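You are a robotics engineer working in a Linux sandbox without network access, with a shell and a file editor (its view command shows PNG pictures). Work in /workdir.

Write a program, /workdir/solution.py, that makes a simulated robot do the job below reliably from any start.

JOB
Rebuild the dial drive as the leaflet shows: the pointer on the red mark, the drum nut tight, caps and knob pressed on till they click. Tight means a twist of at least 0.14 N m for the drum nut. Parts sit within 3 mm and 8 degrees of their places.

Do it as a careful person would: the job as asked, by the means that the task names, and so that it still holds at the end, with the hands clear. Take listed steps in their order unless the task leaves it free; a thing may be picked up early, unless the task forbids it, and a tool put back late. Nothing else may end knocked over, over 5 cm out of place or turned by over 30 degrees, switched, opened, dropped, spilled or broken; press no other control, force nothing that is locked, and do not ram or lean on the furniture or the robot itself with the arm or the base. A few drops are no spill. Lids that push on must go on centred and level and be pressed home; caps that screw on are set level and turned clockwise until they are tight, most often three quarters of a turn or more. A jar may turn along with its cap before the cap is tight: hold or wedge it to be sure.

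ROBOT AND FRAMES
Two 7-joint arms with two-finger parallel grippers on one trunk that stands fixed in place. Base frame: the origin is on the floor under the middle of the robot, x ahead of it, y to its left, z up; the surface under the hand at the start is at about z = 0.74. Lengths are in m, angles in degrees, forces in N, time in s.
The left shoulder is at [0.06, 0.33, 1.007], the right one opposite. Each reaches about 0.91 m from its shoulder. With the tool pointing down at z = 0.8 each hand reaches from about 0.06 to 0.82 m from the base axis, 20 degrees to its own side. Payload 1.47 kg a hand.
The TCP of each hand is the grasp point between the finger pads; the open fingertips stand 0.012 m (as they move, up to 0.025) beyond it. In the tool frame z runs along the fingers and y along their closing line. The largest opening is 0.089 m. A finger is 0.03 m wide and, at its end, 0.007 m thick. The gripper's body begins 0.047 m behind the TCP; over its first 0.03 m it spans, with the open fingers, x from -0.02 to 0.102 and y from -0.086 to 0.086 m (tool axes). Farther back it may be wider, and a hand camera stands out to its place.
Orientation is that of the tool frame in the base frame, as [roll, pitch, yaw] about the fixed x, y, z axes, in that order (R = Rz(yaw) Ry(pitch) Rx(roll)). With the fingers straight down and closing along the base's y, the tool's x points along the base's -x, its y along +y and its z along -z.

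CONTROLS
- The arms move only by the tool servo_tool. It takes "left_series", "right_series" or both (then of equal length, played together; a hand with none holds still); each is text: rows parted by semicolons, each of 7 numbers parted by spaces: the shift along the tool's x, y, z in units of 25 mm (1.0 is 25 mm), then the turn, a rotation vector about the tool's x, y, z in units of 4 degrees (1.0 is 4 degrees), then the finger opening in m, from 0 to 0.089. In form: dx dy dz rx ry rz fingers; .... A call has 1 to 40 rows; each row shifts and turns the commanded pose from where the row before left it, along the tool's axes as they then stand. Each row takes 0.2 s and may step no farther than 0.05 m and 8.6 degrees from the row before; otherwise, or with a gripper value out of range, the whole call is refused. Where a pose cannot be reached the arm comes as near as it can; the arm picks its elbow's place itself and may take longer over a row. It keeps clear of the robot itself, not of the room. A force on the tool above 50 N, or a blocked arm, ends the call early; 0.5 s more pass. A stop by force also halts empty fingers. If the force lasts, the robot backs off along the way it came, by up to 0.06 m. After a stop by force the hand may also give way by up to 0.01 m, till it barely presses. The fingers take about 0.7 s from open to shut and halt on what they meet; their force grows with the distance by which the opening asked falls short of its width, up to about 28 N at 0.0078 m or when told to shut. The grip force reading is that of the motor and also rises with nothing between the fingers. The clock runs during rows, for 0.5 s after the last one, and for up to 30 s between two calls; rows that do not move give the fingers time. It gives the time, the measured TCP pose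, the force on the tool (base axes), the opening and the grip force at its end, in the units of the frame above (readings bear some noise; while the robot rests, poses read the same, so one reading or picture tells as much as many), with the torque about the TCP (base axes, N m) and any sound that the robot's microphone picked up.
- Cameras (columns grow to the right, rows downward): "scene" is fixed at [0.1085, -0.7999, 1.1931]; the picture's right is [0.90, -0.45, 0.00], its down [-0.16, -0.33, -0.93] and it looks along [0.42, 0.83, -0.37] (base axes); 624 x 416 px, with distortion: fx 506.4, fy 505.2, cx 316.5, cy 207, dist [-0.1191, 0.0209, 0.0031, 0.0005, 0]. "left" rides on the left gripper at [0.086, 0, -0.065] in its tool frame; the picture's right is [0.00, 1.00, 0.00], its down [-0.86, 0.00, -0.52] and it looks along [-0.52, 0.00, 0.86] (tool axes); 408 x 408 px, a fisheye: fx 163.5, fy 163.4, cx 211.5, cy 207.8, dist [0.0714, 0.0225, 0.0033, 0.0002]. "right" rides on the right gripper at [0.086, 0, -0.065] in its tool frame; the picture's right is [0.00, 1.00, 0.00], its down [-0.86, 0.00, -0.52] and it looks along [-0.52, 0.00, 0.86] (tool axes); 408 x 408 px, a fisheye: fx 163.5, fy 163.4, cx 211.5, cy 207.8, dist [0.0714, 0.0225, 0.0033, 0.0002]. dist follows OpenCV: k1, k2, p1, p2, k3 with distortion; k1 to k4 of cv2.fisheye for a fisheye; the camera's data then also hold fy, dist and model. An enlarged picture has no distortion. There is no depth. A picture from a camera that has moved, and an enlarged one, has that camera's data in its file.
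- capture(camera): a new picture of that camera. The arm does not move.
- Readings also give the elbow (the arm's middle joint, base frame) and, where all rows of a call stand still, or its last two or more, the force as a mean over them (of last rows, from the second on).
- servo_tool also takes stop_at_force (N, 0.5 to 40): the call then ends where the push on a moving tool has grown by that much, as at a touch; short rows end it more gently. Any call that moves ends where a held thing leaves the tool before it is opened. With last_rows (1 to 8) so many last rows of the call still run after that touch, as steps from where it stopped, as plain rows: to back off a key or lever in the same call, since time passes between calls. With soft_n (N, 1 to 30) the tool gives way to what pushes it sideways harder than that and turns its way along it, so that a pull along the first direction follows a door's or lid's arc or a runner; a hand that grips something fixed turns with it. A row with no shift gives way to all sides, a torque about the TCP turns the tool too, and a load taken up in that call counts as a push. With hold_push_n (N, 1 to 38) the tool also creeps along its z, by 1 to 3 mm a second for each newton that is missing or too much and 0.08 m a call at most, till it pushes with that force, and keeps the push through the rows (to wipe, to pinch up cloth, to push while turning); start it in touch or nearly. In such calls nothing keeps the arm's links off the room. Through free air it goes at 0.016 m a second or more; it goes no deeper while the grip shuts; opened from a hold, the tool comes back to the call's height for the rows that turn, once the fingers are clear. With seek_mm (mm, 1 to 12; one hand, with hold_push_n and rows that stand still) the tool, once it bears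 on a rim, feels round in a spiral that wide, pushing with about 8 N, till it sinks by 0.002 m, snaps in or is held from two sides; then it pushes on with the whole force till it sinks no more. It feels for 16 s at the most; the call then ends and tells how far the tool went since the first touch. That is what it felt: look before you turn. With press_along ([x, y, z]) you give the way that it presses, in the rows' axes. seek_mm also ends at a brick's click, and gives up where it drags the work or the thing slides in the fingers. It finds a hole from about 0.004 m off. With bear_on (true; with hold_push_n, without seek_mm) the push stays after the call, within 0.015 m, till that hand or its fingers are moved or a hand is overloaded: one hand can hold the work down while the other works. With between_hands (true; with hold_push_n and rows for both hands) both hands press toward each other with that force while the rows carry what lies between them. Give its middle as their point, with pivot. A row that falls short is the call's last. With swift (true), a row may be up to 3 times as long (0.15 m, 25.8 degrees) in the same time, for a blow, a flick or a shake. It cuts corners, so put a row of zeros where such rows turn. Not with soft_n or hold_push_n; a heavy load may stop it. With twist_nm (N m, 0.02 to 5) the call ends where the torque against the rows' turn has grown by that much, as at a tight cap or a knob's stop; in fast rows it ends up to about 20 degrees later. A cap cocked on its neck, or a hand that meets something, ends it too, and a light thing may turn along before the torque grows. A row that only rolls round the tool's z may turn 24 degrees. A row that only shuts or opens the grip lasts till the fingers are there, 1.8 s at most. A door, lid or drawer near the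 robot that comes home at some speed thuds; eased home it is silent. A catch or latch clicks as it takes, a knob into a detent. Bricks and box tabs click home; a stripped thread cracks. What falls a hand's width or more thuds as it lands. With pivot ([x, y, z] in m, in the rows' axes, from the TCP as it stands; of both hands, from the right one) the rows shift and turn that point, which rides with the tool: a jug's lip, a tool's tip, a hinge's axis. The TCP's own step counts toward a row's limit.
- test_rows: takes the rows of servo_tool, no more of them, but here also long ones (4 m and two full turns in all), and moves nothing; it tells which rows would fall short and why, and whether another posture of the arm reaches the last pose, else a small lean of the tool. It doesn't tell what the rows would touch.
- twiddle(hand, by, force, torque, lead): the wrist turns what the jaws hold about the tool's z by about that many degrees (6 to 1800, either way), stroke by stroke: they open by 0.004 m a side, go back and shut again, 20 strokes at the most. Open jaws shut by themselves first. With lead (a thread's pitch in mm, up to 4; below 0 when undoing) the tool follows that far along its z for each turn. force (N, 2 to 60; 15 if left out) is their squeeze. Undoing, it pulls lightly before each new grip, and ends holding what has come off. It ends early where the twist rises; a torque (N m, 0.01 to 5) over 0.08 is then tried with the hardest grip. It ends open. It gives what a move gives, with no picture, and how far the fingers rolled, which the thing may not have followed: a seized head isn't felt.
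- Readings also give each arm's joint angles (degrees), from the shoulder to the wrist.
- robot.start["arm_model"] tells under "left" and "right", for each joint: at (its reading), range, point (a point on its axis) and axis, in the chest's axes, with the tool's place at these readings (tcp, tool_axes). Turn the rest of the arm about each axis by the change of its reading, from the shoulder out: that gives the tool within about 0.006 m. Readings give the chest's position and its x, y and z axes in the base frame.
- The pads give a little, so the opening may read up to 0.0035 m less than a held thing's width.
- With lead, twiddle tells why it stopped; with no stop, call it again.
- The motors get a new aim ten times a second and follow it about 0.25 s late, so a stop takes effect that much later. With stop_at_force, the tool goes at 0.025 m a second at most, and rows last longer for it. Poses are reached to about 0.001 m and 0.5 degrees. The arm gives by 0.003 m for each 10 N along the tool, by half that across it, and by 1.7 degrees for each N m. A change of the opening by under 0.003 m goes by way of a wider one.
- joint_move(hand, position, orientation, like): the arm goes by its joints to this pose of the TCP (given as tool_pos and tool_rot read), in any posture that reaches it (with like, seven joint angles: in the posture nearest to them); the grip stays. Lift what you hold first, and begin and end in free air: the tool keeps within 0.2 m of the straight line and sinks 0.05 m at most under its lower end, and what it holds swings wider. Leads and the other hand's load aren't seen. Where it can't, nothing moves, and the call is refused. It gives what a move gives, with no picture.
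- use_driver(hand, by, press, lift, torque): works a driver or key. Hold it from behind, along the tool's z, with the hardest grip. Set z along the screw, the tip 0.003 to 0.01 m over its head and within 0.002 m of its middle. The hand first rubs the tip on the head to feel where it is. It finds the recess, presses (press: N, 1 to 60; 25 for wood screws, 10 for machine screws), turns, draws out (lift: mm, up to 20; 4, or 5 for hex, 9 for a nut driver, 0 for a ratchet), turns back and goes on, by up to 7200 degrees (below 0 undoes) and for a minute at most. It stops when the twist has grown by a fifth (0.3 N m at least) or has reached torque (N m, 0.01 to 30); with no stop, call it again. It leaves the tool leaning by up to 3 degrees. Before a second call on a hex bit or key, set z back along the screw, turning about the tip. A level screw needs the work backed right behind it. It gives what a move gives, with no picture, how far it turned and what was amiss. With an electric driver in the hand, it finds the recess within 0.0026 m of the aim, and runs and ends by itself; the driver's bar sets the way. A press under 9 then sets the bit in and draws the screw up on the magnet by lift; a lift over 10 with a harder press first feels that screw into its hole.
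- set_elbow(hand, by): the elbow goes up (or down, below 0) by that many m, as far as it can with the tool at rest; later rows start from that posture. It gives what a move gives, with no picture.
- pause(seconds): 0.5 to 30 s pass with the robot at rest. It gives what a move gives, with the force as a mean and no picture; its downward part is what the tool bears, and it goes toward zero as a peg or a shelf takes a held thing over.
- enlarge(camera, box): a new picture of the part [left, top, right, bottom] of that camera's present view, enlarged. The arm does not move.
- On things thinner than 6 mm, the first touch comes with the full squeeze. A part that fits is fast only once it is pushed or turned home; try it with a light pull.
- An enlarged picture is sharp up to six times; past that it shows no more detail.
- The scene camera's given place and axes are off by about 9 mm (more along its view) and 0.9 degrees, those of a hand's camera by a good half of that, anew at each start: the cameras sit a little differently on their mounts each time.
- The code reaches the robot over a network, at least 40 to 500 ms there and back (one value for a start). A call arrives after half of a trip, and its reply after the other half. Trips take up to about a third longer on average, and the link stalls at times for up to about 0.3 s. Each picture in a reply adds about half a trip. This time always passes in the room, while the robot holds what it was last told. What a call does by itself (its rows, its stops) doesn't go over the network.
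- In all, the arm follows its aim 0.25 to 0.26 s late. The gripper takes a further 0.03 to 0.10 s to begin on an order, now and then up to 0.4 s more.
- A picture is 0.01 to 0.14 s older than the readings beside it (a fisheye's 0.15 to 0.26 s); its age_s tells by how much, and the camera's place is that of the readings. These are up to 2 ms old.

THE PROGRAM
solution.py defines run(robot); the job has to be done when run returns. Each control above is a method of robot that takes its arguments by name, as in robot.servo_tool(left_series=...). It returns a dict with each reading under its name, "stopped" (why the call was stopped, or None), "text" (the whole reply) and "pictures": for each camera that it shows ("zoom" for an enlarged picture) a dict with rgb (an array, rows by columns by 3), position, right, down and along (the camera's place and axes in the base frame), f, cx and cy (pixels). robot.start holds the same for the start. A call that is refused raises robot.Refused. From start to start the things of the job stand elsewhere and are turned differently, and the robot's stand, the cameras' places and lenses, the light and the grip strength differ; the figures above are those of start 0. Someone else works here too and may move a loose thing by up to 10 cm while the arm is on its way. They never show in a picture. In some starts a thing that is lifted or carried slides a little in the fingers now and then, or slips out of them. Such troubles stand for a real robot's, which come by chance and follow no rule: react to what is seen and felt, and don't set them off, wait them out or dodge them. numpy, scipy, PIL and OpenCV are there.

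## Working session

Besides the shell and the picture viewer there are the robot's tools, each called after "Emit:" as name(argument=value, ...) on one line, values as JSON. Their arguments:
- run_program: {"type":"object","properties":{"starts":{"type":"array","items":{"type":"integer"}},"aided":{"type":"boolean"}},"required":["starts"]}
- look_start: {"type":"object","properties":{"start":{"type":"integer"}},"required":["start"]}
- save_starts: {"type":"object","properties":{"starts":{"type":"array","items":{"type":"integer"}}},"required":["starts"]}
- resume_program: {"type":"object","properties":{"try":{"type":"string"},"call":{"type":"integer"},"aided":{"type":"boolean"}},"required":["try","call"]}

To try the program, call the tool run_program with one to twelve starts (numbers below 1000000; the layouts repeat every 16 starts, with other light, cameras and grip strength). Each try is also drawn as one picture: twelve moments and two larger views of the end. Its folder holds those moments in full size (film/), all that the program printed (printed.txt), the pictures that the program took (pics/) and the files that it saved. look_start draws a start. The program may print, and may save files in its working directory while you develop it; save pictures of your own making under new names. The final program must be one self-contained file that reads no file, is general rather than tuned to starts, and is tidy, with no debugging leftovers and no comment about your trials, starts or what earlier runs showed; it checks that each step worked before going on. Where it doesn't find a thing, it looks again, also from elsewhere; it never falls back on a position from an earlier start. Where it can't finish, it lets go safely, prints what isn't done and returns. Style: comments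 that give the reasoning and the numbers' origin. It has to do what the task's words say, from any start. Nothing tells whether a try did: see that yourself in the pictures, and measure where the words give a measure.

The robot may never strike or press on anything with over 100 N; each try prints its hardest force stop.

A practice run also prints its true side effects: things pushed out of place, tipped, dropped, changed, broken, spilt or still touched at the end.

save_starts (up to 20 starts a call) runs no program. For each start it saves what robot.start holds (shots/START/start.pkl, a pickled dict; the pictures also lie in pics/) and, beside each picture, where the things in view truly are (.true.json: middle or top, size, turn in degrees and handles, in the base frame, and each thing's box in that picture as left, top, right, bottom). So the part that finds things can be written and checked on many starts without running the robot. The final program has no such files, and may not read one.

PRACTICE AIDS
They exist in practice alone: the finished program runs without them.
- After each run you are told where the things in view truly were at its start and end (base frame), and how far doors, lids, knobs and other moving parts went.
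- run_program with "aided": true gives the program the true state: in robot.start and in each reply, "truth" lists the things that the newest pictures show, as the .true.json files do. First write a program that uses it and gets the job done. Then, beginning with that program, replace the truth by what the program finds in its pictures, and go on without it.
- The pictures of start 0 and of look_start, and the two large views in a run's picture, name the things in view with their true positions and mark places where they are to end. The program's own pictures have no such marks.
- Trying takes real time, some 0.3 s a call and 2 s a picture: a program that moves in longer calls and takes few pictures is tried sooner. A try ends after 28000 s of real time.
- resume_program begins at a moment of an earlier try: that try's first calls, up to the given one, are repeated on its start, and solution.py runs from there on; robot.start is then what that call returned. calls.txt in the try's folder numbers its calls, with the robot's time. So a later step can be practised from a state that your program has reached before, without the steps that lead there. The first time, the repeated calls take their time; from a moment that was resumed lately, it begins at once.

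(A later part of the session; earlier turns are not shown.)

```bash
cd /workdir; sed -n 1060,1560p solution.py
```

```text
    def ground(self, kind, points, slack=0.0):
        """The height under the points of what such a part can lie on: the table, the board, the plate or a fitted
        wheel.  Not one of its own kind: that would be taken for a second one, lying on itself."""
        ground = (self.table_z + BOARD_THICK * (self.off_board(points) < -slack)
                  + PLATE_THICK * (self.off_plate(points) < -slack))
        for wheel in self.fitted:
            if wheel.shape in {PULLEY, FLYWHEEL, DRUM} - {kind}:
                body, out = wheel.shape.pieces[0], np.linalg.norm((points - wheel.pose[:3, 3])[..., :2], axis=-1)
                for radius, height in zip(body.radii[1::2], body.heights[1::2]):
                    ground = np.maximum(ground, (wheel.pose[2, 3] + height) * (out < radius - slack))
        return ground

    def gap_under(self, thing):
        """The air between the thing and the ground; below 0 where they overlap."""
        points = apply(thing.pose, thing.shape.surface[::5])
        return (points[:, 2] - self.ground(thing.shape, points, 2 * MM)).min()

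    def lowered(self, thing, eye, rise=30):
        """The thing moved along its line of sight, from so many mm higher, until it touches the ground."""
        way = (thing.middle - eye) / (eye - thing.middle)[2]
        moved = (Thing(thing.shape, shift(*way * drop * MM) @ thing.pose) for drop in range(-rise, 40, 2))
        return next((thing for thing in moved if self.gap_under(thing) < 0), thing)

    def laid_flat(self, thing):
        """The thing set squarely on the face that is most nearly down."""
        up = thing.pose[2, :3]
        if thing.shape.round and abs(up[2]) < 0.4:
            face = unit(up * (1, 1, 0))
        else:
            axis = 2 if thing.shape.round else abs(up).argmax()
            face = np.eye(3)[axis] * np.sign(up[axis])
        square = turn(unit(np.cross(face, up)), math.degrees(math.acos(min(1, face @ up))))
        pose = thing.pose @ shift(*thing.shape.middle) @ square @ shift(*-thing.shape.middle)
        lowest = apply(pose, thing.shape.surface)[:, 2].min()
        return Thing(thing.shape, shift(z=self.ground(thing.shape, thing.middle) - lowest) @ pose)

    def recognise(self, kind, views, point, span, count=4, others=None, known=()):
        """The best explanation of the pictures by a part of this kind near the point: (evidence, thing).
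        Lying flat is the rule, so a leaning pose has to explain them better by a margin.  What is `known` from
        earlier pictures is tried as well, and may lie on something that is not in the model."""
        others = self.things() if others is None else others
        wide = max(2.0, 0.12 * kind.radius / MM)
        reaches = (1.5 * wide, wide, 0.7 * wide, 1.0, 0.7, 0.5)
        tried, rated = [], []
        for view in views[-2:]:
            for guess in guesses(kind, view, point, span, count):
                guess = fit(self.lowered(guess, view.eye), [view], others, FREE, reaches[:3])
                tried.append(fit(self.lowered(guess, view.eye), views, others, FREE, reaches))
        flats = [self.lowered(thing, views[0].eye) if len(views) == 1 else thing for thing in tried]
        for thing in known:
            tried.append(fit(thing, views, others, FREE, reaches[2:]))
            flats += [Thing(kind, shift(x * MM, y * MM) @ thing.pose) for x, y in ((0, 0), (2, 0), (-1, 2), (-1, -2))]
        allowed = 3 * MM + max([abs(self.gap_under(thing)) for thing in known], default=0)
        for thing in flats:
            flat = self.laid_flat(thing)
            if flat.turn_from(thing) < 40:
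                flat = fit(flat, views, others, FLAT, reaches[1:])
                flat.flat = True
                rated.append((flat.evidence(views, others) - max(0.0, -self.gap_under(flat) - MM) / 0.05, flat))
        for thing in tried:
            gap = abs(self.gap_under(thing))
            if gap > 2 * MM or thing.turn_from(self.laid_flat(thing)) > 4 or not rated:
                rated.append((thing.evidence(views, others) - 0.06 - max(0.0, gap - allowed) / 0.05, thing))
        return max(rated, key=lambda item: item[0])

    def spots(self, views, kinds, count):
        """For each kind, the places where the pictures show something compact of its size and colour."""
        grid = flat_grid(self.board @ shift(z=6 * MM), BOARD_HALF + 0.13, MM)
        found = {kind: [] for kind in kinds}
        for view in views:
            tone, seen = view.redraw(grid)
            field = edge_field(tone, 1.0) * seen[..., None]
            for kind in kinds:
                radius = round(kind.width / 2 / MM)
                offsets = np.dstack(np.meshgrid(*[np.arange(-2 * radius, 2 * radius + 1)] * 2)).astype(np.float32)
                ring = np.exp(-((np.linalg.norm(offsets, axis=-1) / radius - 1.05) / 0.3) ** 2) / (6.3 * radius)
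                ring = doubled(unit(offsets)) * ring[..., None]
                score = sum(cv2.filter2D(field[..., k], -1, ring[..., k]) for k in (0, 1))
                score *= 0.1 + cv2.blur(kind.likeness(tone) * seen, (radius, radius))
                for row, column in np.argwhere((score == maximum_filter(score, 2 * radius)) & (score > 0.15)):
                    found[kind].append((score[row, column], grid[row, column], view))
        for kind in kinds:
            kept = []
            for spot in sorted(found[kind], key=lambda spot: -spot[0]):
                if all(np.linalg.norm(spot[1] - other[1]) > 0.7 * kind.width for other in kept):
                    kept.append(spot)
            found[kind] = kept[:count]
        return found

    def finds(self, views, wanted):
        """The parts that these pictures seem to show, as (score, thing), the likeliest first.  `wanted` tells how
        many of each kind to expect."""
        rated = []
        for kind, spots in self.spots(views, list(wanted), 14).items():
            sure = 0
            for _, point, view in spots:
                if sure < wanted[kind]:
                    point = self.lowered(Thing(kind, shift(*point - kind.middle)), view.eye, 60).middle
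                    # A second picture from another side tells a solid from a stain or a picture on the leaflet.
                    ball = point + kind.radius * np.r_[np.eye(3), -np.eye(3)]
                    also = [other for other in views if other is not view and other.sees(ball).all()]
                    evidence, thing = self.recognise(kind, [view] + also[:1], point, 0.6 * kind.radius + 6 * MM, 2)
                    if evidence > 0.22 and thing.overlap(self.things()[2:]) < 0.1:
                        # A chance fit is rarer on a big outline, and commoner on the chassis and round the board.
                        astray = max(0.0, self.off_board(thing.middle) - kind.radius)
                        doubt = min(3 * astray, 0.2) + 0.2 * (self.off_plate(thing.middle) < 0)
                        rated.append((evidence + 0.3 * kind.width - doubt, thing))
                        sure += evidence > 0.75
        return sorted(rated, key=lambda item: -item[0])


# ---------------------------------------------------------------- room for the hand, and where to grip

@functools.lru_cache
def hand_points(gap):
    """Points on the fingers, and on the gripper's body, the camera and the wrist (tool frame)."""
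    def block(xs, ys, zs):
        return [(x, sign * y, z) for x in xs for y in ys for z in zs for sign in (-1, 1)]

    side, tip = gap / 2 / MM, fingertip(gap) / MM
    fingers = (block(np.linspace(-15, 15, 9), side + np.array([0, 3.5, 7]), [tip])
               + block((-15, 15), (side, side + 8), tip - np.array([4, 8, 12, 16, 24, 32]))
               + block(np.linspace(-15, 15, 9), (side + 12, side + 16), [tip - 18]))
    # The side away from the camera is the one that a lean brings down, so no post must fit between its points.
    back = range(-85, -186, -20)
    body = (block((-15, 15), (side + 8, side + 30), [tip - 42]) + block((-20, 0, 20), (10, 30, 50, 70, 86), [-47])
            + block([-20], (10, 30, 50, 70, 86), [-66]) + block([-55], (10, 30), back) + block([-30], [50], back)
            + block((45, 70, 102), (8, 25), [-47]) + block([50], [15], back[::2]) + block([25], [45], back[::2]))
    return np.array(fingers) * MM, np.array(body) * MM


def distance_from(blocked):
    return cv2.distanceTransform((~blocked).astype(np.uint8), cv2.DIST_L2, 5) * MM


class Terrain:
    """Maps of the heights that a hand has to stay above, in cells of 1 mm in the board's frame."""
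    HALF = np.array([450, 600])

    def __init__(self, bench, but=None):
        self.bench, self.to_cells = bench, np.diag([1 / MM, 1 / MM, 1, 1]) @ inv(bench.board)
        self.to_cells[:2, 3] += self.HALF + 0.5
        x, y = np.ogrid[-self.HALF[0]:self.HALF[0], -self.HALF[1]:self.HALF[1]]
        behind, beside = x * MM - BOARD_HALF[0], abs(y) * MM - BOARD_HALF[1]
        heights = np.where((abs(x) * MM < BOARD_HALF[0]) & (beside < 0), 0, -BOARD_THICK).astype(np.float32)
        plate = flat_grid(bench.chassis, PLATE_HALF, 0.7 * MM).reshape(-1, 3)
        for points in [plate] + [apply(thing.pose, thing.shape.surface) for thing in bench.things(but)[2:]]:
            np.maximum.at(heights, *self.cells(points))
        self.tight, self.wide = (cv2.dilate(heights, cv2.getStructuringElement(cv2.MORPH_ELLIPSE, (size, size)))
                                 for size in (4 + 1, 24 + 1))
        # What stands round the board is not measured but given room: behind it the leaflet, which rises
        # at 55 degrees to 0.265 m; beside it a basket or a tray with a 50 mm rim, and cloth up to 0.15 m.
        leaflet = np.clip(1.43 * (behind - 0.01), 0, 0.27)
        basket = np.clip(np.minimum(5 * (beside - 0.015), 0.035 + 0.7 * beside), 0, 0.15).repeat(len(x), 0)
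        for rim in bench.rims:
            basket[self.cells(flat_grid(rim.pose, RIM.high[:2], 0.7 * MM))[0]] = 0
        self.clutter = np.maximum(leaflet, basket) - BOARD_THICK

    def cells(self, points):
        local = apply(self.to_cells, points)
        return tuple(np.clip(local[..., k].astype(int), 0, 2 * self.HALF[k] - 1) for k in (0, 1)), local[..., 2]

    def clearances(self, frames, points, *maps):
        """For each map and frame, the least height of the points (given in that frame) above the map."""
        cells, z = self.cells(points @ frames[:, :3, :3].transpose(0, 2, 1) + frames[:, None, :3, 3])
        return [(z - heights[cells]).min(1) for heights in maps]

    def cost(self, arm, frames, gaps):
        """How ill the hand frames suit the arm and the room, with the fingers at each of these gaps."""
        cost = np.full(len(frames), np.inf)
        upright = np.flatnonzero(frames[:, 2, 2] < -0.42)  # beyond 65 degrees the wrist comes down on the table
        cost[upright] = arm.strain(frames[upright]) + 4 * (1 + frames[upright, 2, 2])
        fingers, body = (np.concatenate(points) for points in zip(*map(hand_points, gaps)))
        left = np.flatnonzero(np.isfinite(cost))
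        for some in np.array_split(left, len(left) // 2000 + 1):
            tight, wide, loose = self.clearances(frames[some], fingers, self.tight, self.wide, self.clutter)
            solid, doubtful = self.clearances(frames[some], body, self.wide, self.clutter)
            wrist = arm.posture(frames[some])[0][:, 2] - self.bench.table_z
            cost[some] += np.where((tight > 0.9 * MM) & (solid > 8 * MM) & (wrist > 0.11), 0, np.inf)
            cost[some] += (np.maximum(3 * MM - tight, 0) / (3 * MM)) ** 2 + np.clip(-wide / 0.008, 0, 1)
            cost[some] += (np.maximum(-loose, 0) + np.maximum(0.01 - doubtful, 0)) / 0.02
        for failed in self.bench.failed:  # try something else where a grip has gone wrong
            cost += 3 * alike(frames, failed, 0.02, 15)
        return cost

    def safe_height(self, arm, goal):
        """The TCP height at which the hand and its load pass 12 mm over all that lies on the way, and over
        a part 20 mm high that someone may have put there."""
        frames = np.array([arm.aim] + arm.swing(arm.aim, goal, 0.015))
        points = [*hand_points(round(arm.gap, 3)), *hand_points(arm.gap_asked)]
        if arm.load:
            points.append(apply(arm.load.pose, arm.load.shape.sample))
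        clearance, = self.clearances(frames, np.concatenate(points), np.maximum(self.wide, self.clutter).clip(0.02))
        return (frames[:, 2, 3] - clearance).max() + 12 * MM

    def hover(self, hand, gap, top):
        """The frame from which the fingers set out for a grip: 15 mm above the part's top and clear of all else.
        Straight down is free by the maps.  But beside the board a rim may hang over leaning fingers; coming along
        their own length, they sweep no room that they do not fill in the end."""
        fingers = hand_points(gap)[0]
        way = UP if self.clearances(hand[None], fingers, self.clutter)[0][0] > 0 else -hand[:3, 2]
        for distance in np.arange(0.03, 0.2, 0.002):
            frame = shift(*distance * way) @ hand
            clearance = np.min(self.clearances(frame[None], fingers, self.tight, self.clutter))
            if apply(frame, fingers)[:, 2].min() > top + 0.015 and clearance > 5 * MM:
                break
        return frame

    def free_spots(self, radius, arms, count):
        """Places on the board with this much room round them, the ones nearest to both arms first."""
        room = distance_from(abs(self.tight) > MM)
        points = flat_grid(self.bench.board, BOARD_HALF, 0.01).reshape(-1, 3)
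        room = room[self.cells(points)[0]]
        far = np.max([np.linalg.norm(points[:, :2] - arm.shoulder[:2], axis=1) for arm in arms], 0)
        spots = []
        for k in np.argsort(np.maximum(far, 0.56) - 3 * np.minimum(room - radius, 0.03)):
            if room[k] > radius and len(spots) < count and all(np.linalg.norm(points[k] - s) > 0.07 for s in spots):
                spots.append(points[k])
        return spots

    def way_out(self, thing):
        """The straight slide, of 30 mm at most, that comes nearest to leaving a finger's room all round the part.
        A brink is less in the way than a wall."""
        level = apply(thing.pose, thing.shape.sample)[:, 2].min() - self.bench.board[2, 3]
        heights = np.maximum(self.tight, self.clutter) - level
        room = np.minimum(distance_from(heights > 3 * MM), distance_from(heights < -3 * MM) + 8 * MM)
        lengths = np.arange(0, 31, 2) * MM
        slides = np.array([np.outer(lengths, turn_z(angle)[:3, 0]) for angle in range(0, 360, 15)])
        room = room[self.cells(thing.middle + slides)[0]]
        free = np.minimum.accumulate(room, 1) > min(room[0, 0], thing.shape.width / 2) - MM
        gain = np.minimum(room, thing.shape.radius + 0.016) * free - 0.05 * lengths
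        return slides[np.unravel_index(gain.argmax(), gain.shape)]


# Where the pads can take each part: turn about its z (degrees), width, the half-length and the range of
# heights of the patch that they touch (mm).  On a round part the patch is a line.
HOLDS = {PULLEY: [(0, 23, 0, 0, 9)], CAP: [(0, 13, 0, 0, 10.4)], FLYWHEEL: [(0, 48, 0, 0, 14)],
         DRUM: [(0, 22, 0, 9, 20), (0, 58, 0, 0, 9)], KNOB: [(0, 32, 0, 0, 18)], NUT: [(0, 22, 0, 4, 13)],
         POINTER: [(0, 16, 12, 1, 16), (180, 16, 12, 1, 16), (90, 26, 7, 1, 16), (270, 26, 7, 1, 16)]}
SPARE = 9 * MM  # how much wider than the part the fingers open


@functools.lru_cache
def grips(kind):
    """All ways to hold a part, as batches (width, hand frames in the part's frame, costs), the best first."""
    batches = []
    for spin, width, half, low, high in HOLDS[kind]:
        width, tip, frames, costs = width * MM, fingertip(width * MM), [], []
        patch = MM * np.array([(x, 0, z) for x in range(-half, half + 1) for z in np.arange(low + 0.25, high, 0.5)])
        rest = apply(turn_z(-spin), kind.surface[::3])
        rest = rest[abs(rest[:, 1]) > width / 2 + MM]  # what sticks out into the fingers' way
        offsets = [sign * offset for offset in (4, 7, 9.5, 11.5, 13, 15.5, 18) for sign in (-1, 1)] + [0]
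        for lean, offset, depth in itertools.product(range(-180, 180, 10), offsets, np.arange(-3, 7, 1.5)):
            frame = hand_frame(patch.mean(0), 0, lean) @ shift(-offset * MM, 0, depth * MM - tip)
            (x, _, z), (rest_x, _, rest_z) = apply(inv(frame), patch).T, apply(inv(frame), rest).T
            share = ((abs(x) < 14 * MM) & (z < tip - 0.5 * MM)).mean() * (1.6 if half else 1)  # a face has more to give
            if share > 0.38 and not ((abs(rest_x) < 17 * MM) & (rest_z < tip + 1.4 * MM)).any():
                frames.append(turn_z(spin) @ frame)
                costs.append(6 * max(0, 1 - share) ** 2 + (offset / 12) ** 2 + 1.5 * abs(math.sin(math.radians(lean))))
        order = np.argsort(costs)
        batches += [(width, np.array(frames)[some], np.array(costs)[some])
                    for some in np.array_split(order, len(order) // 60)]
    return sorted(batches, key=lambda batch: batch[2][0])


def spun(kind, pose, step=10):
    """The poses that differ from this one by turns that leave the part as it is."""
    if not kind.round:
        return pose[None]
    flips = [np.eye(4), shift(z=kind.height) @ turn_x(180)][:1 + kind.reversible]
    return np.array([pose @ flip @ turn_z(angle) for flip in flips for angle in range(0, 360, step)])


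def aligned(kind, pose, like):
    """The same pose, told so that it is as near as can be to another."""
    if kind.reversible and pose[:3, 2] @ like[:3, 2] < 0:
        pose = pose @ shift(z=kind.height) @ turn_x(180)
    return pose @ turn_z(heading(like[:3, 1] @ pose[:3, :3]) - 90) if kind.round else pose


def best_poses(terrain, arm, poses, extra, width, frames):
    """For each grip (hand frame in the part's frame) the least cost among the part's poses, and that pose.
    The pads have to close about level, or one of them would come down on the part."""
    hands = poses[:, None] @ frames
    slope = abs(hands[..., 2, 1])
    cost = np.full(slope.shape, np.inf)
    cost[slope < 0.3] = terrain.cost(arm, hands[slope < 0.3], (width, width + SPARE))
    cost += 8 * slope + np.reshape(extra, (-1, 1))
    return cost.min(0), poses[cost.argmin(0)]


Plan = collections.namedtuple("Plan", "cost arm width grip start")


def plan_move(terrain, arms, thing, goals, extra=0.0):
    """The arm and the grip that best take the thing from where it lies to one of the goal poses."""
    best, starts, extra = Plan(np.inf, *[None] * 4), spun(thing.shape, thing.pose), extra + np.zeros(len(goals))
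    for (width, frames, costs), (arm, handicap) in itertools.product(grips(thing.shape), arms):
        if costs[0] > best.cost:
            break
        taking, start = best_poses(terrain, arm, starts, 0.0, width, frames)
        total = costs + taking + handicap
        hopeful = np.flatnonzero(total < best.cost)
        if len(hopeful):
            cheap = extra < best.cost - total.min()
            total = total[hopeful] + best_poses(terrain, arm, goals[cheap], extra[cheap], width, frames[hopeful])[0]
            if total.min() < best.cost:
                k = hopeful[total.argmin()]
                best = Plan(total.min(), arm, width, frames[k], start[k])
    return best


def resting_poses(thing, spots, chassis):
    """Poses in which to put a part down on these spots, and their costs.  Let go at a lean it drops onto its foot,
    if it is well short of tipping over.  On its side is the half-way stop for a part that is upside down, and just
    as it is the last resort; both cost more than any way of setting it upright, or it might be moved about for ever.
    The pointer is best laid down turned as it is to sit."""
    kind, leanings = thing.shape, [(np.eye(4), 0)]
    foot = kind.surface[kind.surface[:, 2] < 2 * MM]
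    for axis in [(0, 1, 0), (0, -1, 0)] + [(1, 0, 0), (-1, 0, 0)] * (not kind.round):
        tipping = math.degrees(math.atan((foot @ np.cross(axis, UP)).max() / kind.middle[2]))
        leans = [(lean, cost) for lean, cost in ((12, 1), (24, 3), (34, 4.5), (48, 6), (60, 8)) if lean < tipping - 8]
        if axis != (1, 0, 0):  # that side of the pointer has the needle
            leans += [(90, 15), (110, 16)]
        leanings += [(turn(axis, lean), cost) for lean, cost in leans]
    poses, costs = [], []
    for leaning, cost in leanings + [(thing.pose, 30)]:
        leaning = shift(*-apply(leaning, kind.middle)) @ leaning
        lowest = apply(leaning, kind.surface)[:, 2].min()
        for (rank, spot), yaw in itertools.product(enumerate(spots), range(0, 360, 20)):
            poses.append(shift(*spot - lowest * UP) @ turn_z(heading(chassis[:3, 0]) + yaw) @ leaning)
            costs.append(cost + 0.2 * rank + (0 if kind.round else abs(wrap(yaw)) / 90))
    return np.array(poses), np.array(costs)


# ---------------------------------------------------------------- looking

class Observer:
    """Moves the arms about, one at a time, and keeps the picture of the bench up to date."""

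    def __init__(self, robot):
        self.robot = robot
        self.arms = [Arm(robot, "left"), Arm(robot, "right")]
        self.out = list(self.arms)  # the arms that are over the board
        self.bench, self.red_mark = None, None
        self.missing = collections.Counter({PULLEY: 3, CAP: 3, POINTER: 1, FLYWHEEL: 1, DRUM: 1, KNOB: 1, NUT: 1})
        self.surveys = 0

    def drive(self, arm, goal):
        """Travel just high enough.  An arm that is wound up, or has fallen short twice, first gets a fresh posture."""
        for attempt in range(3):
            if attempt == 2 or arm.wound_up and not arm.load:
                arm.unwind()
            if arm.travel(goal, Terrain(self.bench).safe_height(arm, goal)):
                return
        arm.unreached.append(goal)
        raise OutOfReach(f"the {arm.side} arm did not get to {goal[:3, 3].round(3)}")

    def go(self, arm, goal):
        for other in self.out:
            if other is not arm:
                self.drive(other, other.parked)
        self.out = [arm]
        self.drive(arm, goal)

    def choice_of_arms(self):
        """The arms with their handicaps: the one that is out already goes first."""
        return [(arm, 0.0 if arm in self.out else 0.6) for arm in self.arms]

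    def face(self, point, distance, roll=30, lean=0, arm=None, unlike=()):
        """Aim a camera at the point, at about this roll and lean, and from another side than the `unlike` views."""
        terrain, options = Terrain(self.bench), []
        for candidate, handicap in [(arm, 0.0)] if arm else self.choice_of_arms():
            for change, back in itertools.product(range(-80, 121, 20), (0, 0.04)):
                frames = candidate.frames_to_see(point, distance + back, roll + change, lean)
                cost = terrain.cost(candidate, frames, (OPEN,)) + 0.3 * np.arange(len(frames))
                for view in unlike:
                    cost += 20 * np.maximum(-(frames @ CAMERA)[:, :3, 2] @ unit(view.eye - point) - 0.8, 0)
                cost += handicap + abs(change) / 40 + back / 0.04
                options.append((cost.min(), candidate, frames[cost.argmin()]))
        cost, arm, frame = min(options, key=lambda option: option[0])
        if cost == np.inf:
            raise OutOfReach(f"no camera gets a view of {np.round(point, 3)}")
        if not arm.load:
            arm.gap_asked = OPEN
        self.go(arm, frame)
        return arm

    def see(self, point, distance, radius, *how, **more):
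        return self.face(point, distance, *how, **more).look(point, radius)

    def get_bearings(self):
        """Find the chassis and the board from high up, then calibrate both cameras on the dial."""
        views, self.out = [], list(self.arms)
        for ahead, aside in ((0.48, 0.17), (0.38, 0.2), (0.56, 0.2)):
            for arm in self.arms:
                arm.reset_posture(arm.upright_at((ahead, arm.sign * aside - 0.04, 1.06), 30))
            views += [arm.look((ahead + 0.09, arm.pose[1, 3] - arm.sign * 0.03, TABLE_Z), 0.28) for arm in self.arms]
            middle = (0.57, -0.05, TABLE_Z + BOARD_THICK + PLATE_THICK)
            score, chassis = max((search_dial(view, middle, 0.3, range(0, 360, 6), 4 * MM) for view in views[-2:]),
                                 key=lambda found: found[0])
            if score > 0.45:  # the chassis scores 0.55 to 0.7, other things about 0.25
                break
        else:
            raise Trouble("the chassis is nowhere to be seen")
        self.bench, sightings = Bench(chassis, find_board(views, chassis)), []
        for arm in self.arms:
            count = 0
            for roll, lean, along in ((25, 8, 0), (30, -30, 1), (90, 0, -1), (150, -8, 1), (60, -15, -1), (120, -15, 0),
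                                      (200, 0, 0), (45, 0, 1)):
                # Without a shift along the dial, a turn of the camera would pass for one of the chassis.
                self.face(apply(chassis, DIAL_MIDDLE + (0.08 * along, 0, 0)), 0.21, roll, lean, arm)
                view = arm.look(apply(chassis, DIAL_MIDDLE), 0.1)
                found = find_dial(view, chassis, 0.03, rises=range(-12, 13, 6))  # as much as a mount can be off
                if found:
                    sightings.append((view, found[1]))
                    chassis = self.bench.chassis = calibrate(chassis if sightings[1:] else found[0], sightings)
                    count += 1
                if count == 5:
                    break
            if count < 3:
                raise Trouble(f"the {arm.side} camera does not make out the dial")
        marks = [find_red_mark(view, chassis) for view, _ in sightings]
        if not any(mark is not None for mark in marks):
            raise Trouble("the red mark is not to be seen")
        self.red_mark = np.median([mark for mark in marks if mark is not None])
        self.bench.board = find_board(views, chassis)

    def survey(self):
        """Look over the board and 0.1 m round it for the parts that are still missing, in twelve pictures
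        that overlap.  Each new survey looks from other sides."""
        near_roll, far_roll, ahead = ((90, 30, 0), (140, 70, 0.02), (50, 110, -0.02))[self.surveys % 3]
        self.surveys += 1
        views = []
        for arm in sorted(self.arms, key=lambda arm: arm not in self.out):
            for column, rows in ((1, (-1, 0, 1)), (1 / 3, (1, 0, -1))):
                for row in rows:
                    point = apply(self.bench.board, (ahead + 0.15 * row, arm.sign * column * 0.265, 0))
                    views.append(self.see(point, 0.29, 0.125, near_roll if row < 0 else far_roll, -10, arm))
        self.bench.board = refine_board(self.bench.board, views)
        loose = self.bench.loose = []
        for score, thing in self.bench.finds(views, +self.missing):
            wanted = sum(other.shape is thing.shape for other in loose) < self.missing[thing.shape]
            if wanted and all(max(thing.overlap([other]), other.overlap([thing])) < 0.1 for other in loose):
                if score > 0.6 and thing.standing:
                    loose.append(thing)
                else:  # a chance fit would stand in the way of later plans
                    with contextlib.suppress(OutOfReach):
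                        self.inspect(thing)

    def replace(self, thing, seen):
        self.bench.loose[:] = [other for other in self.bench.loose if other is not thing] + [seen] * bool(seen)

    def inspect(self, thing):
        """Look at a part closely, from two sides unless it plainly stands.  Returns it, or None if it is not there."""
        kind, point, others = thing.shape, thing.middle, self.bench.things(thing)
        views, known = [], [thing]
        for _ in range(2):
            views.append(self.see(point, 0.17, kind.radius + 0.025, unlike=views))
            evidence, seen = self.bench.recognise(kind, views, point, 0.018, 6, others, known)
            if seen.standing and evidence > 0.68:
                break
            known.append(seen)
        else:
            for rival in +self.missing:
                rival_evidence, rival_seen = self.bench.recognise(rival, views, point, 0.018, 4, others)
                if rival_evidence > evidence + 0.08:
                    evidence, seen = rival_evidence, rival_seen
        seen.views = views
        if evidence < 0.5 or seen.overlap(others[2:]) > 0.15:
            seen = None
        self.replace(thing, seen)
        return seen if seen and seen.shape is kind else None

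    def find(self, kind):
        """A loose part of this kind; of several, the rightmost, as the axles are filled from the right."""
        for surveys in range(4):
            if surveys:
                self.survey()
            for thing in sorted(self.bench.loose, key=lambda thing: thing.middle[1]):
                if thing.shape is kind:
                    thing = thing if thing.views or thing.standing else self.inspect(thing)
                    if thing:
                        return thing
        raise GiveUp(f"no {kind.name} is to be found")

    def in_the_way(self, arm):
        return self.bench.fitted + ([arm.held()] if arm.load else [])

    def update_chassis(self, frame, points):
        """Take a new sighting over where it differs by more than a single picture's error."""
        if np.linalg.norm(apply(frame @ inv(self.bench.chassis), points) - points, axis=-1).max() > 0.9 * MM:
            self.bench.move_chassis(frame)

    def locate_chassis(self, arm=None):
        """Look at the dial where it was, and if it is not there, all round from higher up."""
        guess = self.bench.chassis
        for roll in (30, 100, 60):
            view = self.see(apply(guess, DIAL_MIDDLE), 0.21, 0.1, roll, 0, arm)
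            found = find_dial(view, guess, 0.02, self.in_the_way(view.arm))
```

```bash
cd /workdir; sed -n 1560,2057p solution.py
```

```text
            found = find_dial(view, guess, 0.02, self.in_the_way(view.arm))
            if found:
                return self.update_chassis(place_chassis(view, *found), apply(guess, [axle.foot for axle in AXLES]))
            view = self.see(guess[:3, 3], 0.36, 0.24, roll, -10, arm)
            guess = search_dial(view, guess[:3, 3], 0.13, range(0, 360, 6), 4 * MM)[1]
        raise Trouble("the chassis is not where it was, and cannot be found")

    def glance_at_dial(self, arm, point):
        """Check without moving where the chassis stands near this point.  False if enough of the dial should be
        in sight, and is not."""
        chassis, things = self.bench.chassis, self.in_the_way(arm)
        along = np.clip(apply(inv(chassis), point)[0], -0.04, 0.04)
        view = arm.look(apply(chassis, DIAL_MIDDLE + (along, 0, 0)), 0.075)
        match = lock_on_dial(view, chassis, things, rough=False)
        if match:
            self.update_chassis(place_chassis(view, chassis, match), point)
        return bool(match) or (dial_marks_in_sight(view, chassis, things) & DIAL_TICKS).sum() < 14

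    def check_load(self, arm):
        """See how the part sits in the fingers now.  The pads centre it and square it up, so it can only have
        slid or pitched between them.  What shows along the closing line is the camera's error."""
        kind, expected = arm.load.shape, arm.held()
        view = arm.look(expected.middle, kind.radius + 0.012)
        closing = arm.pose[:3, 1]
        level = unit(np.cross(closing, UP))
        down = np.cross(closing, level)
        freedom = np.array([np.r_[way, 0, 0, 0] for way in (level, down, closing)] + [np.r_[0, 0, 0, closing]])
        slides = [way * length * MM for length in (3, 6, 9, 12) for way in (down, level, -level)]
        rated = []
        for slide, pitch in itertools.product([0 * down] + slides, (0, -12, 12)):
            start = shift(*expected.middle + slide) @ turn(closing, pitch) @ shift(*-expected.middle)
            seen = fit(Thing(kind, start @ expected.pose), [view], (), freedom, stay=(0.3, 0, 0.3, 0))
            # Of fits that are about as good, the one with the least change is the likeliest.
            change = np.linalg.norm(seen.middle - expected.middle) / (4 * MM) + seen.turn_from(expected) / 5
            rated.append((seen.evidence([view]) - 0.01 * change, seen))
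        evidence, seen = max(rated, key=lambda item: item[0])
        if evidence > 0.3:
            centred = shift(*closing * ((expected.middle - seen.middle) @ closing)) @ seen.pose
            arm.load = Thing(kind, inv(arm.pose) @ centred)
        return evidence > 0.3

    def check_seat(self, views, kind, seat):
        """The part on its seat as the pictures show it, or None.  A post leaves it free to rise and little else;
        on the rail it can also slide and rock."""
        others = [thing for thing in self.bench.fitted if np.linalg.norm(thing.pose[:2, 3] - seat[:2, 3]) > MM
                  or thing.pose[2, 3] > seat[2, 3] + MM] + [Thing(FITTINGS, self.bench.chassis)]
        freedom = np.array([np.r_[way, 0, 0, 0] for way in seat[:3, :3].T] + [np.r_[0, 0, 0, seat[:3, 1]]])
        firm = 20 if len(views) == 1 else 1  # one picture hardly tells a rise from a shift
        stay, slides = ((firm, firm, 0), [0]) if kind.round else ((1, firm, 0, 0), (0, -4, 4, -8, 8))
        tried = [fit(Thing(kind, seat @ shift(slide * MM, 0, rise * MM)), views, others, freedom[:len(stay)], stay=stay)
                 for rise in (0, 3, 6, 9) for slide in slides]
        seen = max(tried, key=lambda thing: thing.evidence(views, others))
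        seen.views = views
        return seen if seen.evidence(views, others) > 0.4 else None


# ---------------------------------------------------------------- fitting the parts

# The leaflet's steps 2 to 6: the part, its post, and the height of its underside above the plate in mm.
def steps_of_leaflet(chassis):
    axles = sorted(AXLES, key=lambda post: apply(chassis, post.foot)[1])
    return ([(PULLEY, axle, 6) for axle in axles] + [(CAP, axle, 15) for axle in axles] + [(POINTER, None, 2.5)]
            + [(FLYWHEEL, DRIVE_SHAFT, 4), (DRUM, DRUM_SHAFT, 6), (KNOB, DRIVE_SHAFT, 18), (NUT, DRUM_SHAFT, 26)])


HOVER = 12 * MM  # more than a part can slide and still be held


class Fitter(Observer):
    def seat(self, step):
        _, post, height = step
        foot = post.foot if post else np.array([self.red_mark, RAIL_Y, 0])
        return self.bench.chassis @ shift(*foot + height * MM * UP)

    def resting_places(self, terrain, thing):
        spots = terrain.free_spots(thing.shape.radius + 8 * MM, self.arms, 4)
        if not spots:
            raise GiveUp(f"there is no room on the board for the {thing.shape.name}")
        return resting_poses(thing, spots, self.bench.chassis)

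    def plan(self, thing, seat):
        """How to take the part (None if the fingers cannot get round it), and whether it can go straight to its
        seat or is better put down once more."""
        kind, terrain, arms = thing.shape, Terrain(self.bench, thing), self.choice_of_arms()
        direct = plan_move(terrain, arms, thing, spun(kind, seat))
        if direct.cost < 4:
            return direct, True
        poses, costs = self.resting_places(terrain, thing)
        relay = plan_move(terrain, arms, thing, poses, costs)
        if min(direct.cost, relay.cost) == np.inf:
            return None, False
        onward = plan_move(terrain, arms, Thing(kind, poses[0]), spun(kind, seat))
        if min(direct.cost, relay.cost + onward.cost) == np.inf:
            raise Trouble(f"the fingers find no way to bring the {kind.name} to its seat")
        # Each further handling is a risk, so it has to be worth something.
        return (direct, True) if direct.cost < relay.cost + onward.cost + 1.5 else (relay, False)

    def pick(self, thing, seat):
        """Take the part.  Returns the arm, and whether the grip suits the seat."""
        kind, confirmed = thing.shape, False
        if self.bench.gutter(thing.middle) is not None:
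            with contextlib.suppress(OutOfReach):
                self.make_room(thing)
                thing, confirmed = self.look_again(thing), True  # it may have been leaning on what was moved
        for attempt in range(6):
            plan, direct = self.plan(thing, seat)
            if not plan:
                thing, confirmed = self.look_again(self.drag(thing)), True
                continue
            arm, wide = plan.arm, plan.width + SPARE + 0.02  # wide enough to see all of the part
            arm.gap_asked = wide
            self.go(arm, Terrain(self.bench).hover(plan.start @ plan.grip, wide, thing.top))
            # Someone may have moved it meanwhile, so the last look comes from just above.
            view, others = arm.look(thing.middle, kind.radius + 0.02), self.bench.things(thing)
            views = thing.views[-2:] + [view]
            _, seen = self.bench.recognise(kind, views, thing.middle, 0.012, 4, others, [thing])
            # A rim or a shadow can spoil this one view; a part that closer looks have just confirmed needs less.
            plain = seen.evidence([view], others) > (0.5 if seen.standing else 0.35) * (0.6 if confirmed else 1)
            if plain and (seen.flat or thing.views) and seen.turn_from(thing) <= 12:
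                self.replace(thing, seen)
                thing, seen.views = seen, views
                hand, terrain = aligned(kind, seen.pose, plan.start) @ plan.grip, Terrain(self.bench, thing)
                if np.isfinite(terrain.cost(arm, hand[None], (plan.width, plan.width + SPARE))[0]):
                    self.grasp(plan, thing, hand, terrain.hover(hand, wide, thing.top))
                    return arm, direct
            else:
                thing, confirmed = self.look_again(thing), True
            if attempt:  # by now the part is well known, so the fault lies with this grip or its view
                self.bench.failed.append(plan.start @ plan.grip)
        raise Trouble(f"no grip on the {kind.name} holds up at a closer look")

    def make_room(self, thing):
        """The gutter beside the board, 22 mm or more, can be narrower than a finger.  Ease what stands there aside
        with the flat edges of the shut fingers; that moves it by less than half of the 50 mm that the job allows."""
        edge = self.bench.gutter(thing.middle)
        outward = edge[:3, 1]
        start = shift(*edge[:2, 3], max(thing.top, edge[2, 3]) + 6 * MM)
        push = outward * (RIM.high[1] - 0.015)  # 4 mm more than is counted on, as the thing may turn
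        arm, hand = self.best_frame(lambda arm: [start @ turn(outward, slant) @ tips_on(0 * UP, heading(way), 0)
                                                 for slant in range(-30, 31, 15) for way in (outward, -outward)],
                                    0.0, (0 * push, push))
        above = shift(z=0.035) @ hand
        arm.gap_asked = 0.0
        self.go(arm, above)
        if not arm.line(hand, 0.004, hold=1, stop_at_force=6):
            arm.line(shift(*push) @ hand, 0.002, hold=2, stop_at_force=12)
            self.bench.rims = [Thing(RIM, edge @ shift(y=((arm.pose - hand)[:3, 3] - push) @ outward))]
            arm.line(between(arm.aim, hand, 0.3), 0.004, hold=1)
        arm.line(above, 0.01)

    def look_again(self, thing):
        seen = self.inspect(thing)
        if not seen:
            raise Trouble(f"the {thing.shape.name} is not where it was")
        return seen

    def drag(self, thing):
        """Slide the part into more room, with the shut fingers bearing lightly on its top."""
        slide, points = Terrain(self.bench, thing).way_out(thing), apply(thing.pose, thing.shape.surface)
        if not slide.any():
            raise Trouble(f"the fingers find no way to take the {thing.shape.name}")
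        top = points[points[:, 2] > points[:, 2].max() - 0.7 * MM].mean(0)
        arm, hand = self.best_frame(lambda arm: [tips_on(top, arm.yaw_for(top, roll), lean)
                                                 for lean in (0, 15, 30) for roll in range(30, 300, 15)],
                                    0.0, np.linspace(0 * slide, slide, 5), thing)
        self.touch(arm, hand, 3)
        arm.line(shift(z=-MM) @ arm.aim, hold=2)  # after a stop the hand barely presses; this makes it 3 N
        arm.line(shift(*slide) @ arm.aim, 0.002, hold=2, stop_at_force=8)
        arm.line(shift(z=0.025) @ arm.aim, 0.008)
        moved = Thing(thing.shape, shift(*slide / 2) @ thing.pose)  # one that rolls goes half as far as the fingers
        self.replace(thing, moved)
        return moved

    def grasp(self, plan, thing, hand, hover):
        """Feel the way from the hover to the grip, shut the fingers and come back."""
        arm, name, fault = plan.arm, thing.shape.name, None
        depth = thing.top + 5 * MM - apply(hand, hand_points(plan.width)[0])[:, 2].min()
        above = between(hand, hover, min(1.0, depth / (hover - hand)[2, 3]))
        self.bench.failed.append(hand)  # until it has proved good
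        arm.gap_asked = plan.width + SPARE
        arm.line(hover, hold=2)
        for goal in (above, hand):
            if arm.line(goal, 0.004, stop_at_force=6) and arm.pose[2, 3] > goal[2, 3] + 1.2 * MM:
                fault = f"a finger met something beside the {name}"
                break
            arm.home_in(goal, 0.7 * MM)
        else:
            arm.fingers(0)
            if not -3.5 * MM < arm.gap - plan.width < 1.5 * MM:  # the pads give by up to 3.5 mm
                fault = f"the fingers closed to {arm.gap / MM:.1f} mm on the {name}"
        if fault:
            arm.fingers(plan.width + SPARE)
            arm.line(hover, 0.008)
            raise Trouble(fault)
        self.replace(thing, None)
        arm.width = plan.width
        arm.load = Thing(thing.shape, shift(*(inv(arm.pose) @ hand)[:3, 3] * (1, 0, 1)) @ inv(plan.grip))
        # First straight up, as the part may lie against the board's edge.
        raised = shift(z=BOARD_THICK + MM) @ arm.aim
        arm.play(arm.path(arm.aim, raised, 0.006) + [raised] + arm.path(raised, hover, 0.01))
        self.bench.failed.pop()

    def carry(self, arm, poses, extra, height):
        """Bring the load to this height above the best of the poses.  Returns that pose, or None if none suits."""
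        cost, pose = best_poses(Terrain(self.bench), arm, poses, extra, arm.width, inv(arm.load.pose)[None])
        if cost[0] == np.inf:
            return None
        self.go(arm, shift(z=height) @ pose[0] @ inv(arm.load.pose))
        self.still_holding(arm)
        return pose[0]

    def still_holding(self, arm):
        if arm.gap < arm.width - 4 * MM:
            name, arm.load = arm.load.shape.name, None
            raise Trouble(f"the {name} slipped out of the fingers")

    def lower(self, arm, hand, force):
        """Down until the load bears with this force; where it binds sideways, give way and go on.
        Returns how far the hand is still above its goal."""
        arm.rest()
        weight, bottom = arm.force, hand[2, 3] - 1.5 * MM * force  # stretched far out, the arm yields 1 mm a newton
        for _ in range(4):
            arm.line(shift(z=bottom - arm.aim[2, 3]) @ arm.aim, 0.002, stop_at_force=force)
            sideways = (arm.force - weight) * (1, 1, 0)
            if arm.pose[2, 3] < hand[2, 3] + 1.6 * MM or np.linalg.norm(sideways) < 1.5:
                break
            arm.line(shift(*0.15 * MM * sideways) @ arm.aim, hold=1)  # the arm gives 0.15 mm a newton across the tool
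        return arm.pose[2, 3] - hand[2, 3]

    def let_go(self, arm):
        """Open, and rise until the fingers are clear of the part."""
        top = arm.held().top
        arm.fingers(arm.width + SPARE)
        arm.load = None
        tips = apply(arm.pose, hand_points(arm.width)[0])[:, 2].min()
        arm.line(shift(z=max(0.0, top - tips) + 0.012) @ arm.aim, 0.008)

    def set_down(self, arm):
        """Put the load down on a free spot of the board, as upright as the grip allows."""
        kind = arm.load.shape
        for _ in range(2):
            poses, costs = self.resting_places(Terrain(self.bench), arm.held())
            # Where it sits deeper in the fingers than planned, they reach the board first and it drops the last 3 mm.
            pose = self.carry(arm, np.r_[poses, shift(z=3 * MM) @ poses], np.r_[costs, costs + 3], HOVER)
            before = arm.load
            if pose is not None:
                self.check_load(arm)
                if apart(before.pose, arm.load.pose)[1] < 6:
                    break
        else:  # just as it hangs
            held = arm.held().pose
            lowest = apply(held, kind.surface)[:, 2].min()
            pose = shift(*(poses[0] - held)[:2, 3], self.bench.board[2, 3] - lowest) @ held
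            self.go(arm, shift(z=3 * HOVER) @ pose @ inv(arm.load.pose))
        self.lower(arm, pose @ inv(arm.load.pose), 3)
        self.let_go(arm)
        thing = self.bench.laid_flat(Thing(kind, pose))
        thing.flat = tilt(pose) < 1  # else it has dropped onto its foot and needs a look
        self.bench.loose.append(thing)

    def insert(self, arm, step):
        """Put the load on its post or on the rail, and press it home if it is one that clicks."""
        kind, post, height = step
        entry = (post.top if post else RAIL_HEIGHT) - height * MM  # how far it slides on
        lost = False
        for attempt in range(5):
            if lost:
                self.locate_chassis(arm)
            if self.carry(arm, spun(kind, self.seat(step)), 0.0, entry + HOVER) is None:
                return False
            if not self.glance_at_dial(arm, self.seat(step)[:3, 3]) and not lost:
                lost = True
                continue
            if not self.check_load(arm):
                raise Trouble(f"the {kind.name} does not sit in the fingers as it was taken")
            hand = aligned(kind, self.seat(step), arm.held().pose) @ inv(arm.load.pose)
            if Terrain(self.bench).cost(arm, hand[None], (arm.width, arm.width + SPARE))[0] == np.inf:
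                lost = False
                continue
            above = shift(z=entry + 3 * MM) @ hand
            arm.line(shift(z=HOVER - 3 * MM) @ above)
            arm.line(above, 0.004, stop_at_force=5)
            arm.home_in(above, 0.4 * MM)
            arm.heard = ""
            left = self.lower(arm, hand, 5)
            if left > entry - 3 * MM and attempt:
                arm.play([], hold=2, hold_push_n=8, seek_mm=4, press_along=(-arm.pose[2, :3]).tolist())
                arm.aim = arm.pose
                left = self.lower(arm, hand, 5)
            self.still_holding(arm)
            if -4 * MM < left < entry - 3 * MM:  # any deeper, and it has gone down beside its post
                break
            arm.line(shift(z=entry + HOVER - left) @ arm.aim, 0.005, hold=1)
            lost = not lost
        else:
            raise Trouble(f"the {kind.name} does not go on")
        for force in (14, 24) if kind in (CAP, KNOB) else ():
            if not clicked(arm):  # the arm gives 0.3 mm a newton along the tool
                arm.line(shift(z=-2 * MM - 0.3 * MM * force) @ arm.aim, 0.001, stop_at_force=force)
        self.let_go(arm)
        return True

    def best_frame(self, frames_for, gap, shifts=(0.02 * UP,), but=None):
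        """The arm and hand frame that suit best at all these shifts, of those that the function offers each arm."""
        terrain, options = Terrain(self.bench, but), []
        for arm, handicap in self.choice_of_arms():
            frames = np.array(frames_for(arm))
            cost = np.max([terrain.cost(arm, shift(*way) @ frames, (gap,)) for way in shifts], 0) + handicap
            options.append((cost.min(), arm, frames[cost.argmin()]))
        cost, arm, frame = min(options, key=lambda option: option[0])
        if cost == np.inf:
            raise OutOfReach("neither hand has room there")
        return arm, frame

    def touch(self, arm, hand, force):
        """Come down with shut fingers, to about this hand frame, until they bear with the force."""
        arm.gap_asked = 0.0
        self.go(arm, shift(z=0.012) @ hand)
        arm.home_in(shift(z=0.012) @ hand, 0.7 * MM)
        arm.heard = ""
        self.lower(arm, shift(z=-4 * MM) @ hand, force)

    def press(self, thing):
        """Press on a cap or the knob with the shut fingers."""
        top = apply(thing.pose, thing.shape.height * UP)
        arm, hand = self.best_frame(lambda arm: [tips_on(top, arm.yaw_for(top, roll), lean)
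                                                 for lean in (0, 10, 20) for roll in (30, 60, 90)], 0.0)
        self.touch(arm, hand, 4)
        for force in (18, 32):
            if not clicked(arm):
                arm.line(shift(z=-2 * MM - 0.3 * MM * force) @ arm.aim, 0.001, stop_at_force=force)
        arm.line(shift(z=0.025) @ arm.aim, 0.008)
        arm.fingers(0.05)
        return arm

    def straddle(self, arm, hand, gap, kind):
        """Feel the way down until the open fingers stand on both sides of a part that is on the chassis."""
        above = shift(z=0.015) @ hand
        arm.gap_asked = gap
        self.go(arm, above)
        arm.home_in(above, 0.7 * MM)
        if arm.line(hand, 0.004, stop_at_force=6):
            raise Trouble(f"a finger met something beside the {kind.name}")
        arm.home_in(hand, 0.35 * MM)

    def centre(self, seat, slid):
        """Slide the pointer along its rail onto the mark: pads that close on its ends push it to their middle."""
        point, gap = apply(seat, 12.5 * MM * UP), POINTER.width + SPARE + 2 * abs(slid)  # 3 mm above the rail
        frames = [hand_frame(point, heading(seat[:3, 1]) + half_turn, lean) @ shift(z=-fingertip(POINTER.width))
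                  for half_turn in (0, 180) for lean in range(-20, 21, 10)]
        arm, hand = self.best_frame(lambda arm: frames, gap, (0 * UP, 0.02 * UP))
        self.straddle(arm, hand, gap, POINTER)
        arm.fingers(POINTER.width - 2 * MM)  # a squeeze of 7 N
        arm.fingers(gap)
        arm.line(shift(z=0.02) @ arm.aim, 0.008)
        return arm

    def tighten(self, step, nut):
        """Screw the nut down its thread of 1 mm pitch.  The twist builds up over the last 30 degrees, and the wrist
        reads it only to 0.05 N m.  So a stop at 0.2 N m shows that the nut is down, and a last pull of 0.3 N m,
        about all that the pads hold, puts it well past the 0.14 asked for."""
        down = False
        for _ in range(9):
            # The fingertips stay 2.5 mm above the knurl's lower edge, well clear of the drum's hub.
            point = np.r_[nut.pose[:2, 3], nut.pose[2, 3] + 6.5 * MM + fingertip(0.022)]
            arm, hand = self.best_frame(lambda arm: [arm.upright_at(point, 50)], 0.034)
            self.straddle(arm, hand, 0.034, NUT)
            by, torque = (150, 0.3) if down else (1800, 0.2)
            reply = arm.note(arm.robot.twiddle(hand=arm.side, by=by, force=20, torque=torque, lead=1.0))
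            arm.aim = arm.pose
            arm.line(shift(z=0.02) @ arm.aim, 0.008)
            nut = self.examine(step, arm)
            if not nut:
                raise Trouble("the nut has come off its shaft")
            if down and seated(nut, self.seat(step)):
                return True
            down = "torque" in (reply["stopped"] or "") and seated(nut, self.seat(step))
        raise GiveUp("the nut does not screw down")

    def examine(self, step, arm=None):
        """The part on its seat, or None.  Unless one picture shows it well seated, the chassis is located anew,
        as pressing can shift it, and a second picture is taken from the side."""
        kind = step[0]
        point, radius = apply(self.seat(step), kind.middle), kind.radius + 0.02
        views = [arm.look(point, radius) if arm else self.see(point, 0.17, radius)]
        self.glance_at_dial(views[0].arm, point)
        seen = self.check_seat(views, kind, self.seat(step))
        if not (seated(seen, self.seat(step)) or kind is NUT and seen and seen.evidence(views) > 0.6):
            self.locate_chassis()
            views.append(self.see(apply(self.seat(step), kind.middle), 0.17, radius, 70, unlike=views))
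            seen = self.check_seat(views, kind, self.seat(step))
        return seen

    def finish(self, step, arm=None):
        """Check the part; press, slide or screw it home.  Returns whether it is fitted, and the part if it is there."""
        kind = step[0]
        for attempt in range(3):
            heard = arm and clicked(arm)
            seen, seat = self.examine(step, arm), self.seat(step)
            if not seen:
                break
            if kind is NUT:
                return self.tighten(step, seen), seen
            if seated(seen, seat) and (heard or attempt or kind not in (CAP, KNOB)):
                return True, seen
            slid = (inv(seat) @ seen.pose)[0, 3]
            if kind is POINTER and not attempt and seated(seen, seat @ shift(slid)):
                with contextlib.suppress(OutOfReach):
                    arm = self.centre(seat, slid)
                    continue
            if attempt == 2 or np.linalg.norm((seen.pose - seat)[:2, 3]) > 1.8 * MM:
                break
            arm = self.press(seen)
        return False, seen

    def free_hands(self):
        for arm in list(self.out):
            if arm.load and arm.gap > arm.width - 4 * MM:
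                self.set_down(arm)
            arm.load = None
            arm.fingers(max(arm.gap + SPARE, arm.gap_asked))
            arm.line(shift(z=0.03) @ arm.aim, 0.01)

    def do(self, step, in_doubt=False):
        """Fit one part.  After any trouble, take stock anew: the part may be on its seat, or anywhere."""
        kind = step[0]
        for _ in range(20):
            try:
                if in_doubt:
                    self.free_hands()
                    self.locate_chassis()
                    fitted, seen = self.finish(step)
                else:
                    arm, direct = self.pick(self.find(kind), self.seat(step))
                    if not (direct and self.insert(arm, step)):
                        self.set_down(arm)
                        continue
                    fitted, seen = self.finish(step, arm)
                if fitted:
                    break
                if seen:
                    self.bench.loose.append(seen)  # to be taken off and put on anew
                else:
                    self.survey()
                in_doubt = False
            except (Trouble, self.robot.Refused) as trouble:
                print(f"{kind.name}: {trouble}; looking again")
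                in_doubt = True
        else:
            raise GiveUp(f"the {kind.name} could not be fitted")
        self.bench.fitted.append(Thing(kind, self.seat(step)))
        self.missing[kind] -= 1

    def persist(self, action):
        for _ in range(3):
            try:
                return action()
            except (Trouble, self.robot.Refused) as trouble:
                print(f"{trouble}; trying again")
        raise GiveUp("three tries did not help")

    def rebuild(self):
        self.persist(self.get_bearings)
        self.persist(self.survey)
        steps = steps_of_leaflet(self.bench.chassis)
        for step in steps:
            self.do(step)
        # The pointer alone is not held by anything, and the fingers have since worked next to it.
        self.bench.fitted = [thing for thing in self.bench.fitted if thing.shape is not POINTER]
        self.missing[POINTER] += 1
        self.do(next(step for step in steps if step[0] is POINTER), in_doubt=True)

    def withdraw(self):
        if self.bench:  # else the hands have never come down
            self.free_hands()
            for arm in sorted(self.arms, key=lambda arm: arm not in self.out):
                self.drive(arm, arm.ready)


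def seated(thing, seat):
    """Within 1.8 mm and 5 degrees: the job allows 3 mm and 8 degrees, and the pictures err by up to 1 mm."""
    return bool(thing) and np.all(np.less(apart(thing.pose, seat), (1.8 * MM, 5)))


def clicked(arm):
    return "snap" in arm.heard or "click" in arm.heard


def run(robot):
    fitter = Fitter(robot)
    try:
        fitter.rebuild()
    except GiveUp as why:
        print(f"Stopped, as {why}.  Not fitted:", ", ".join(kind.name for kind in fitter.missing.elements()))
    try:
        fitter.persist(fitter.withdraw)
    except GiveUp as why:
        print(f"The hands could not be drawn back, as {why}.")
```

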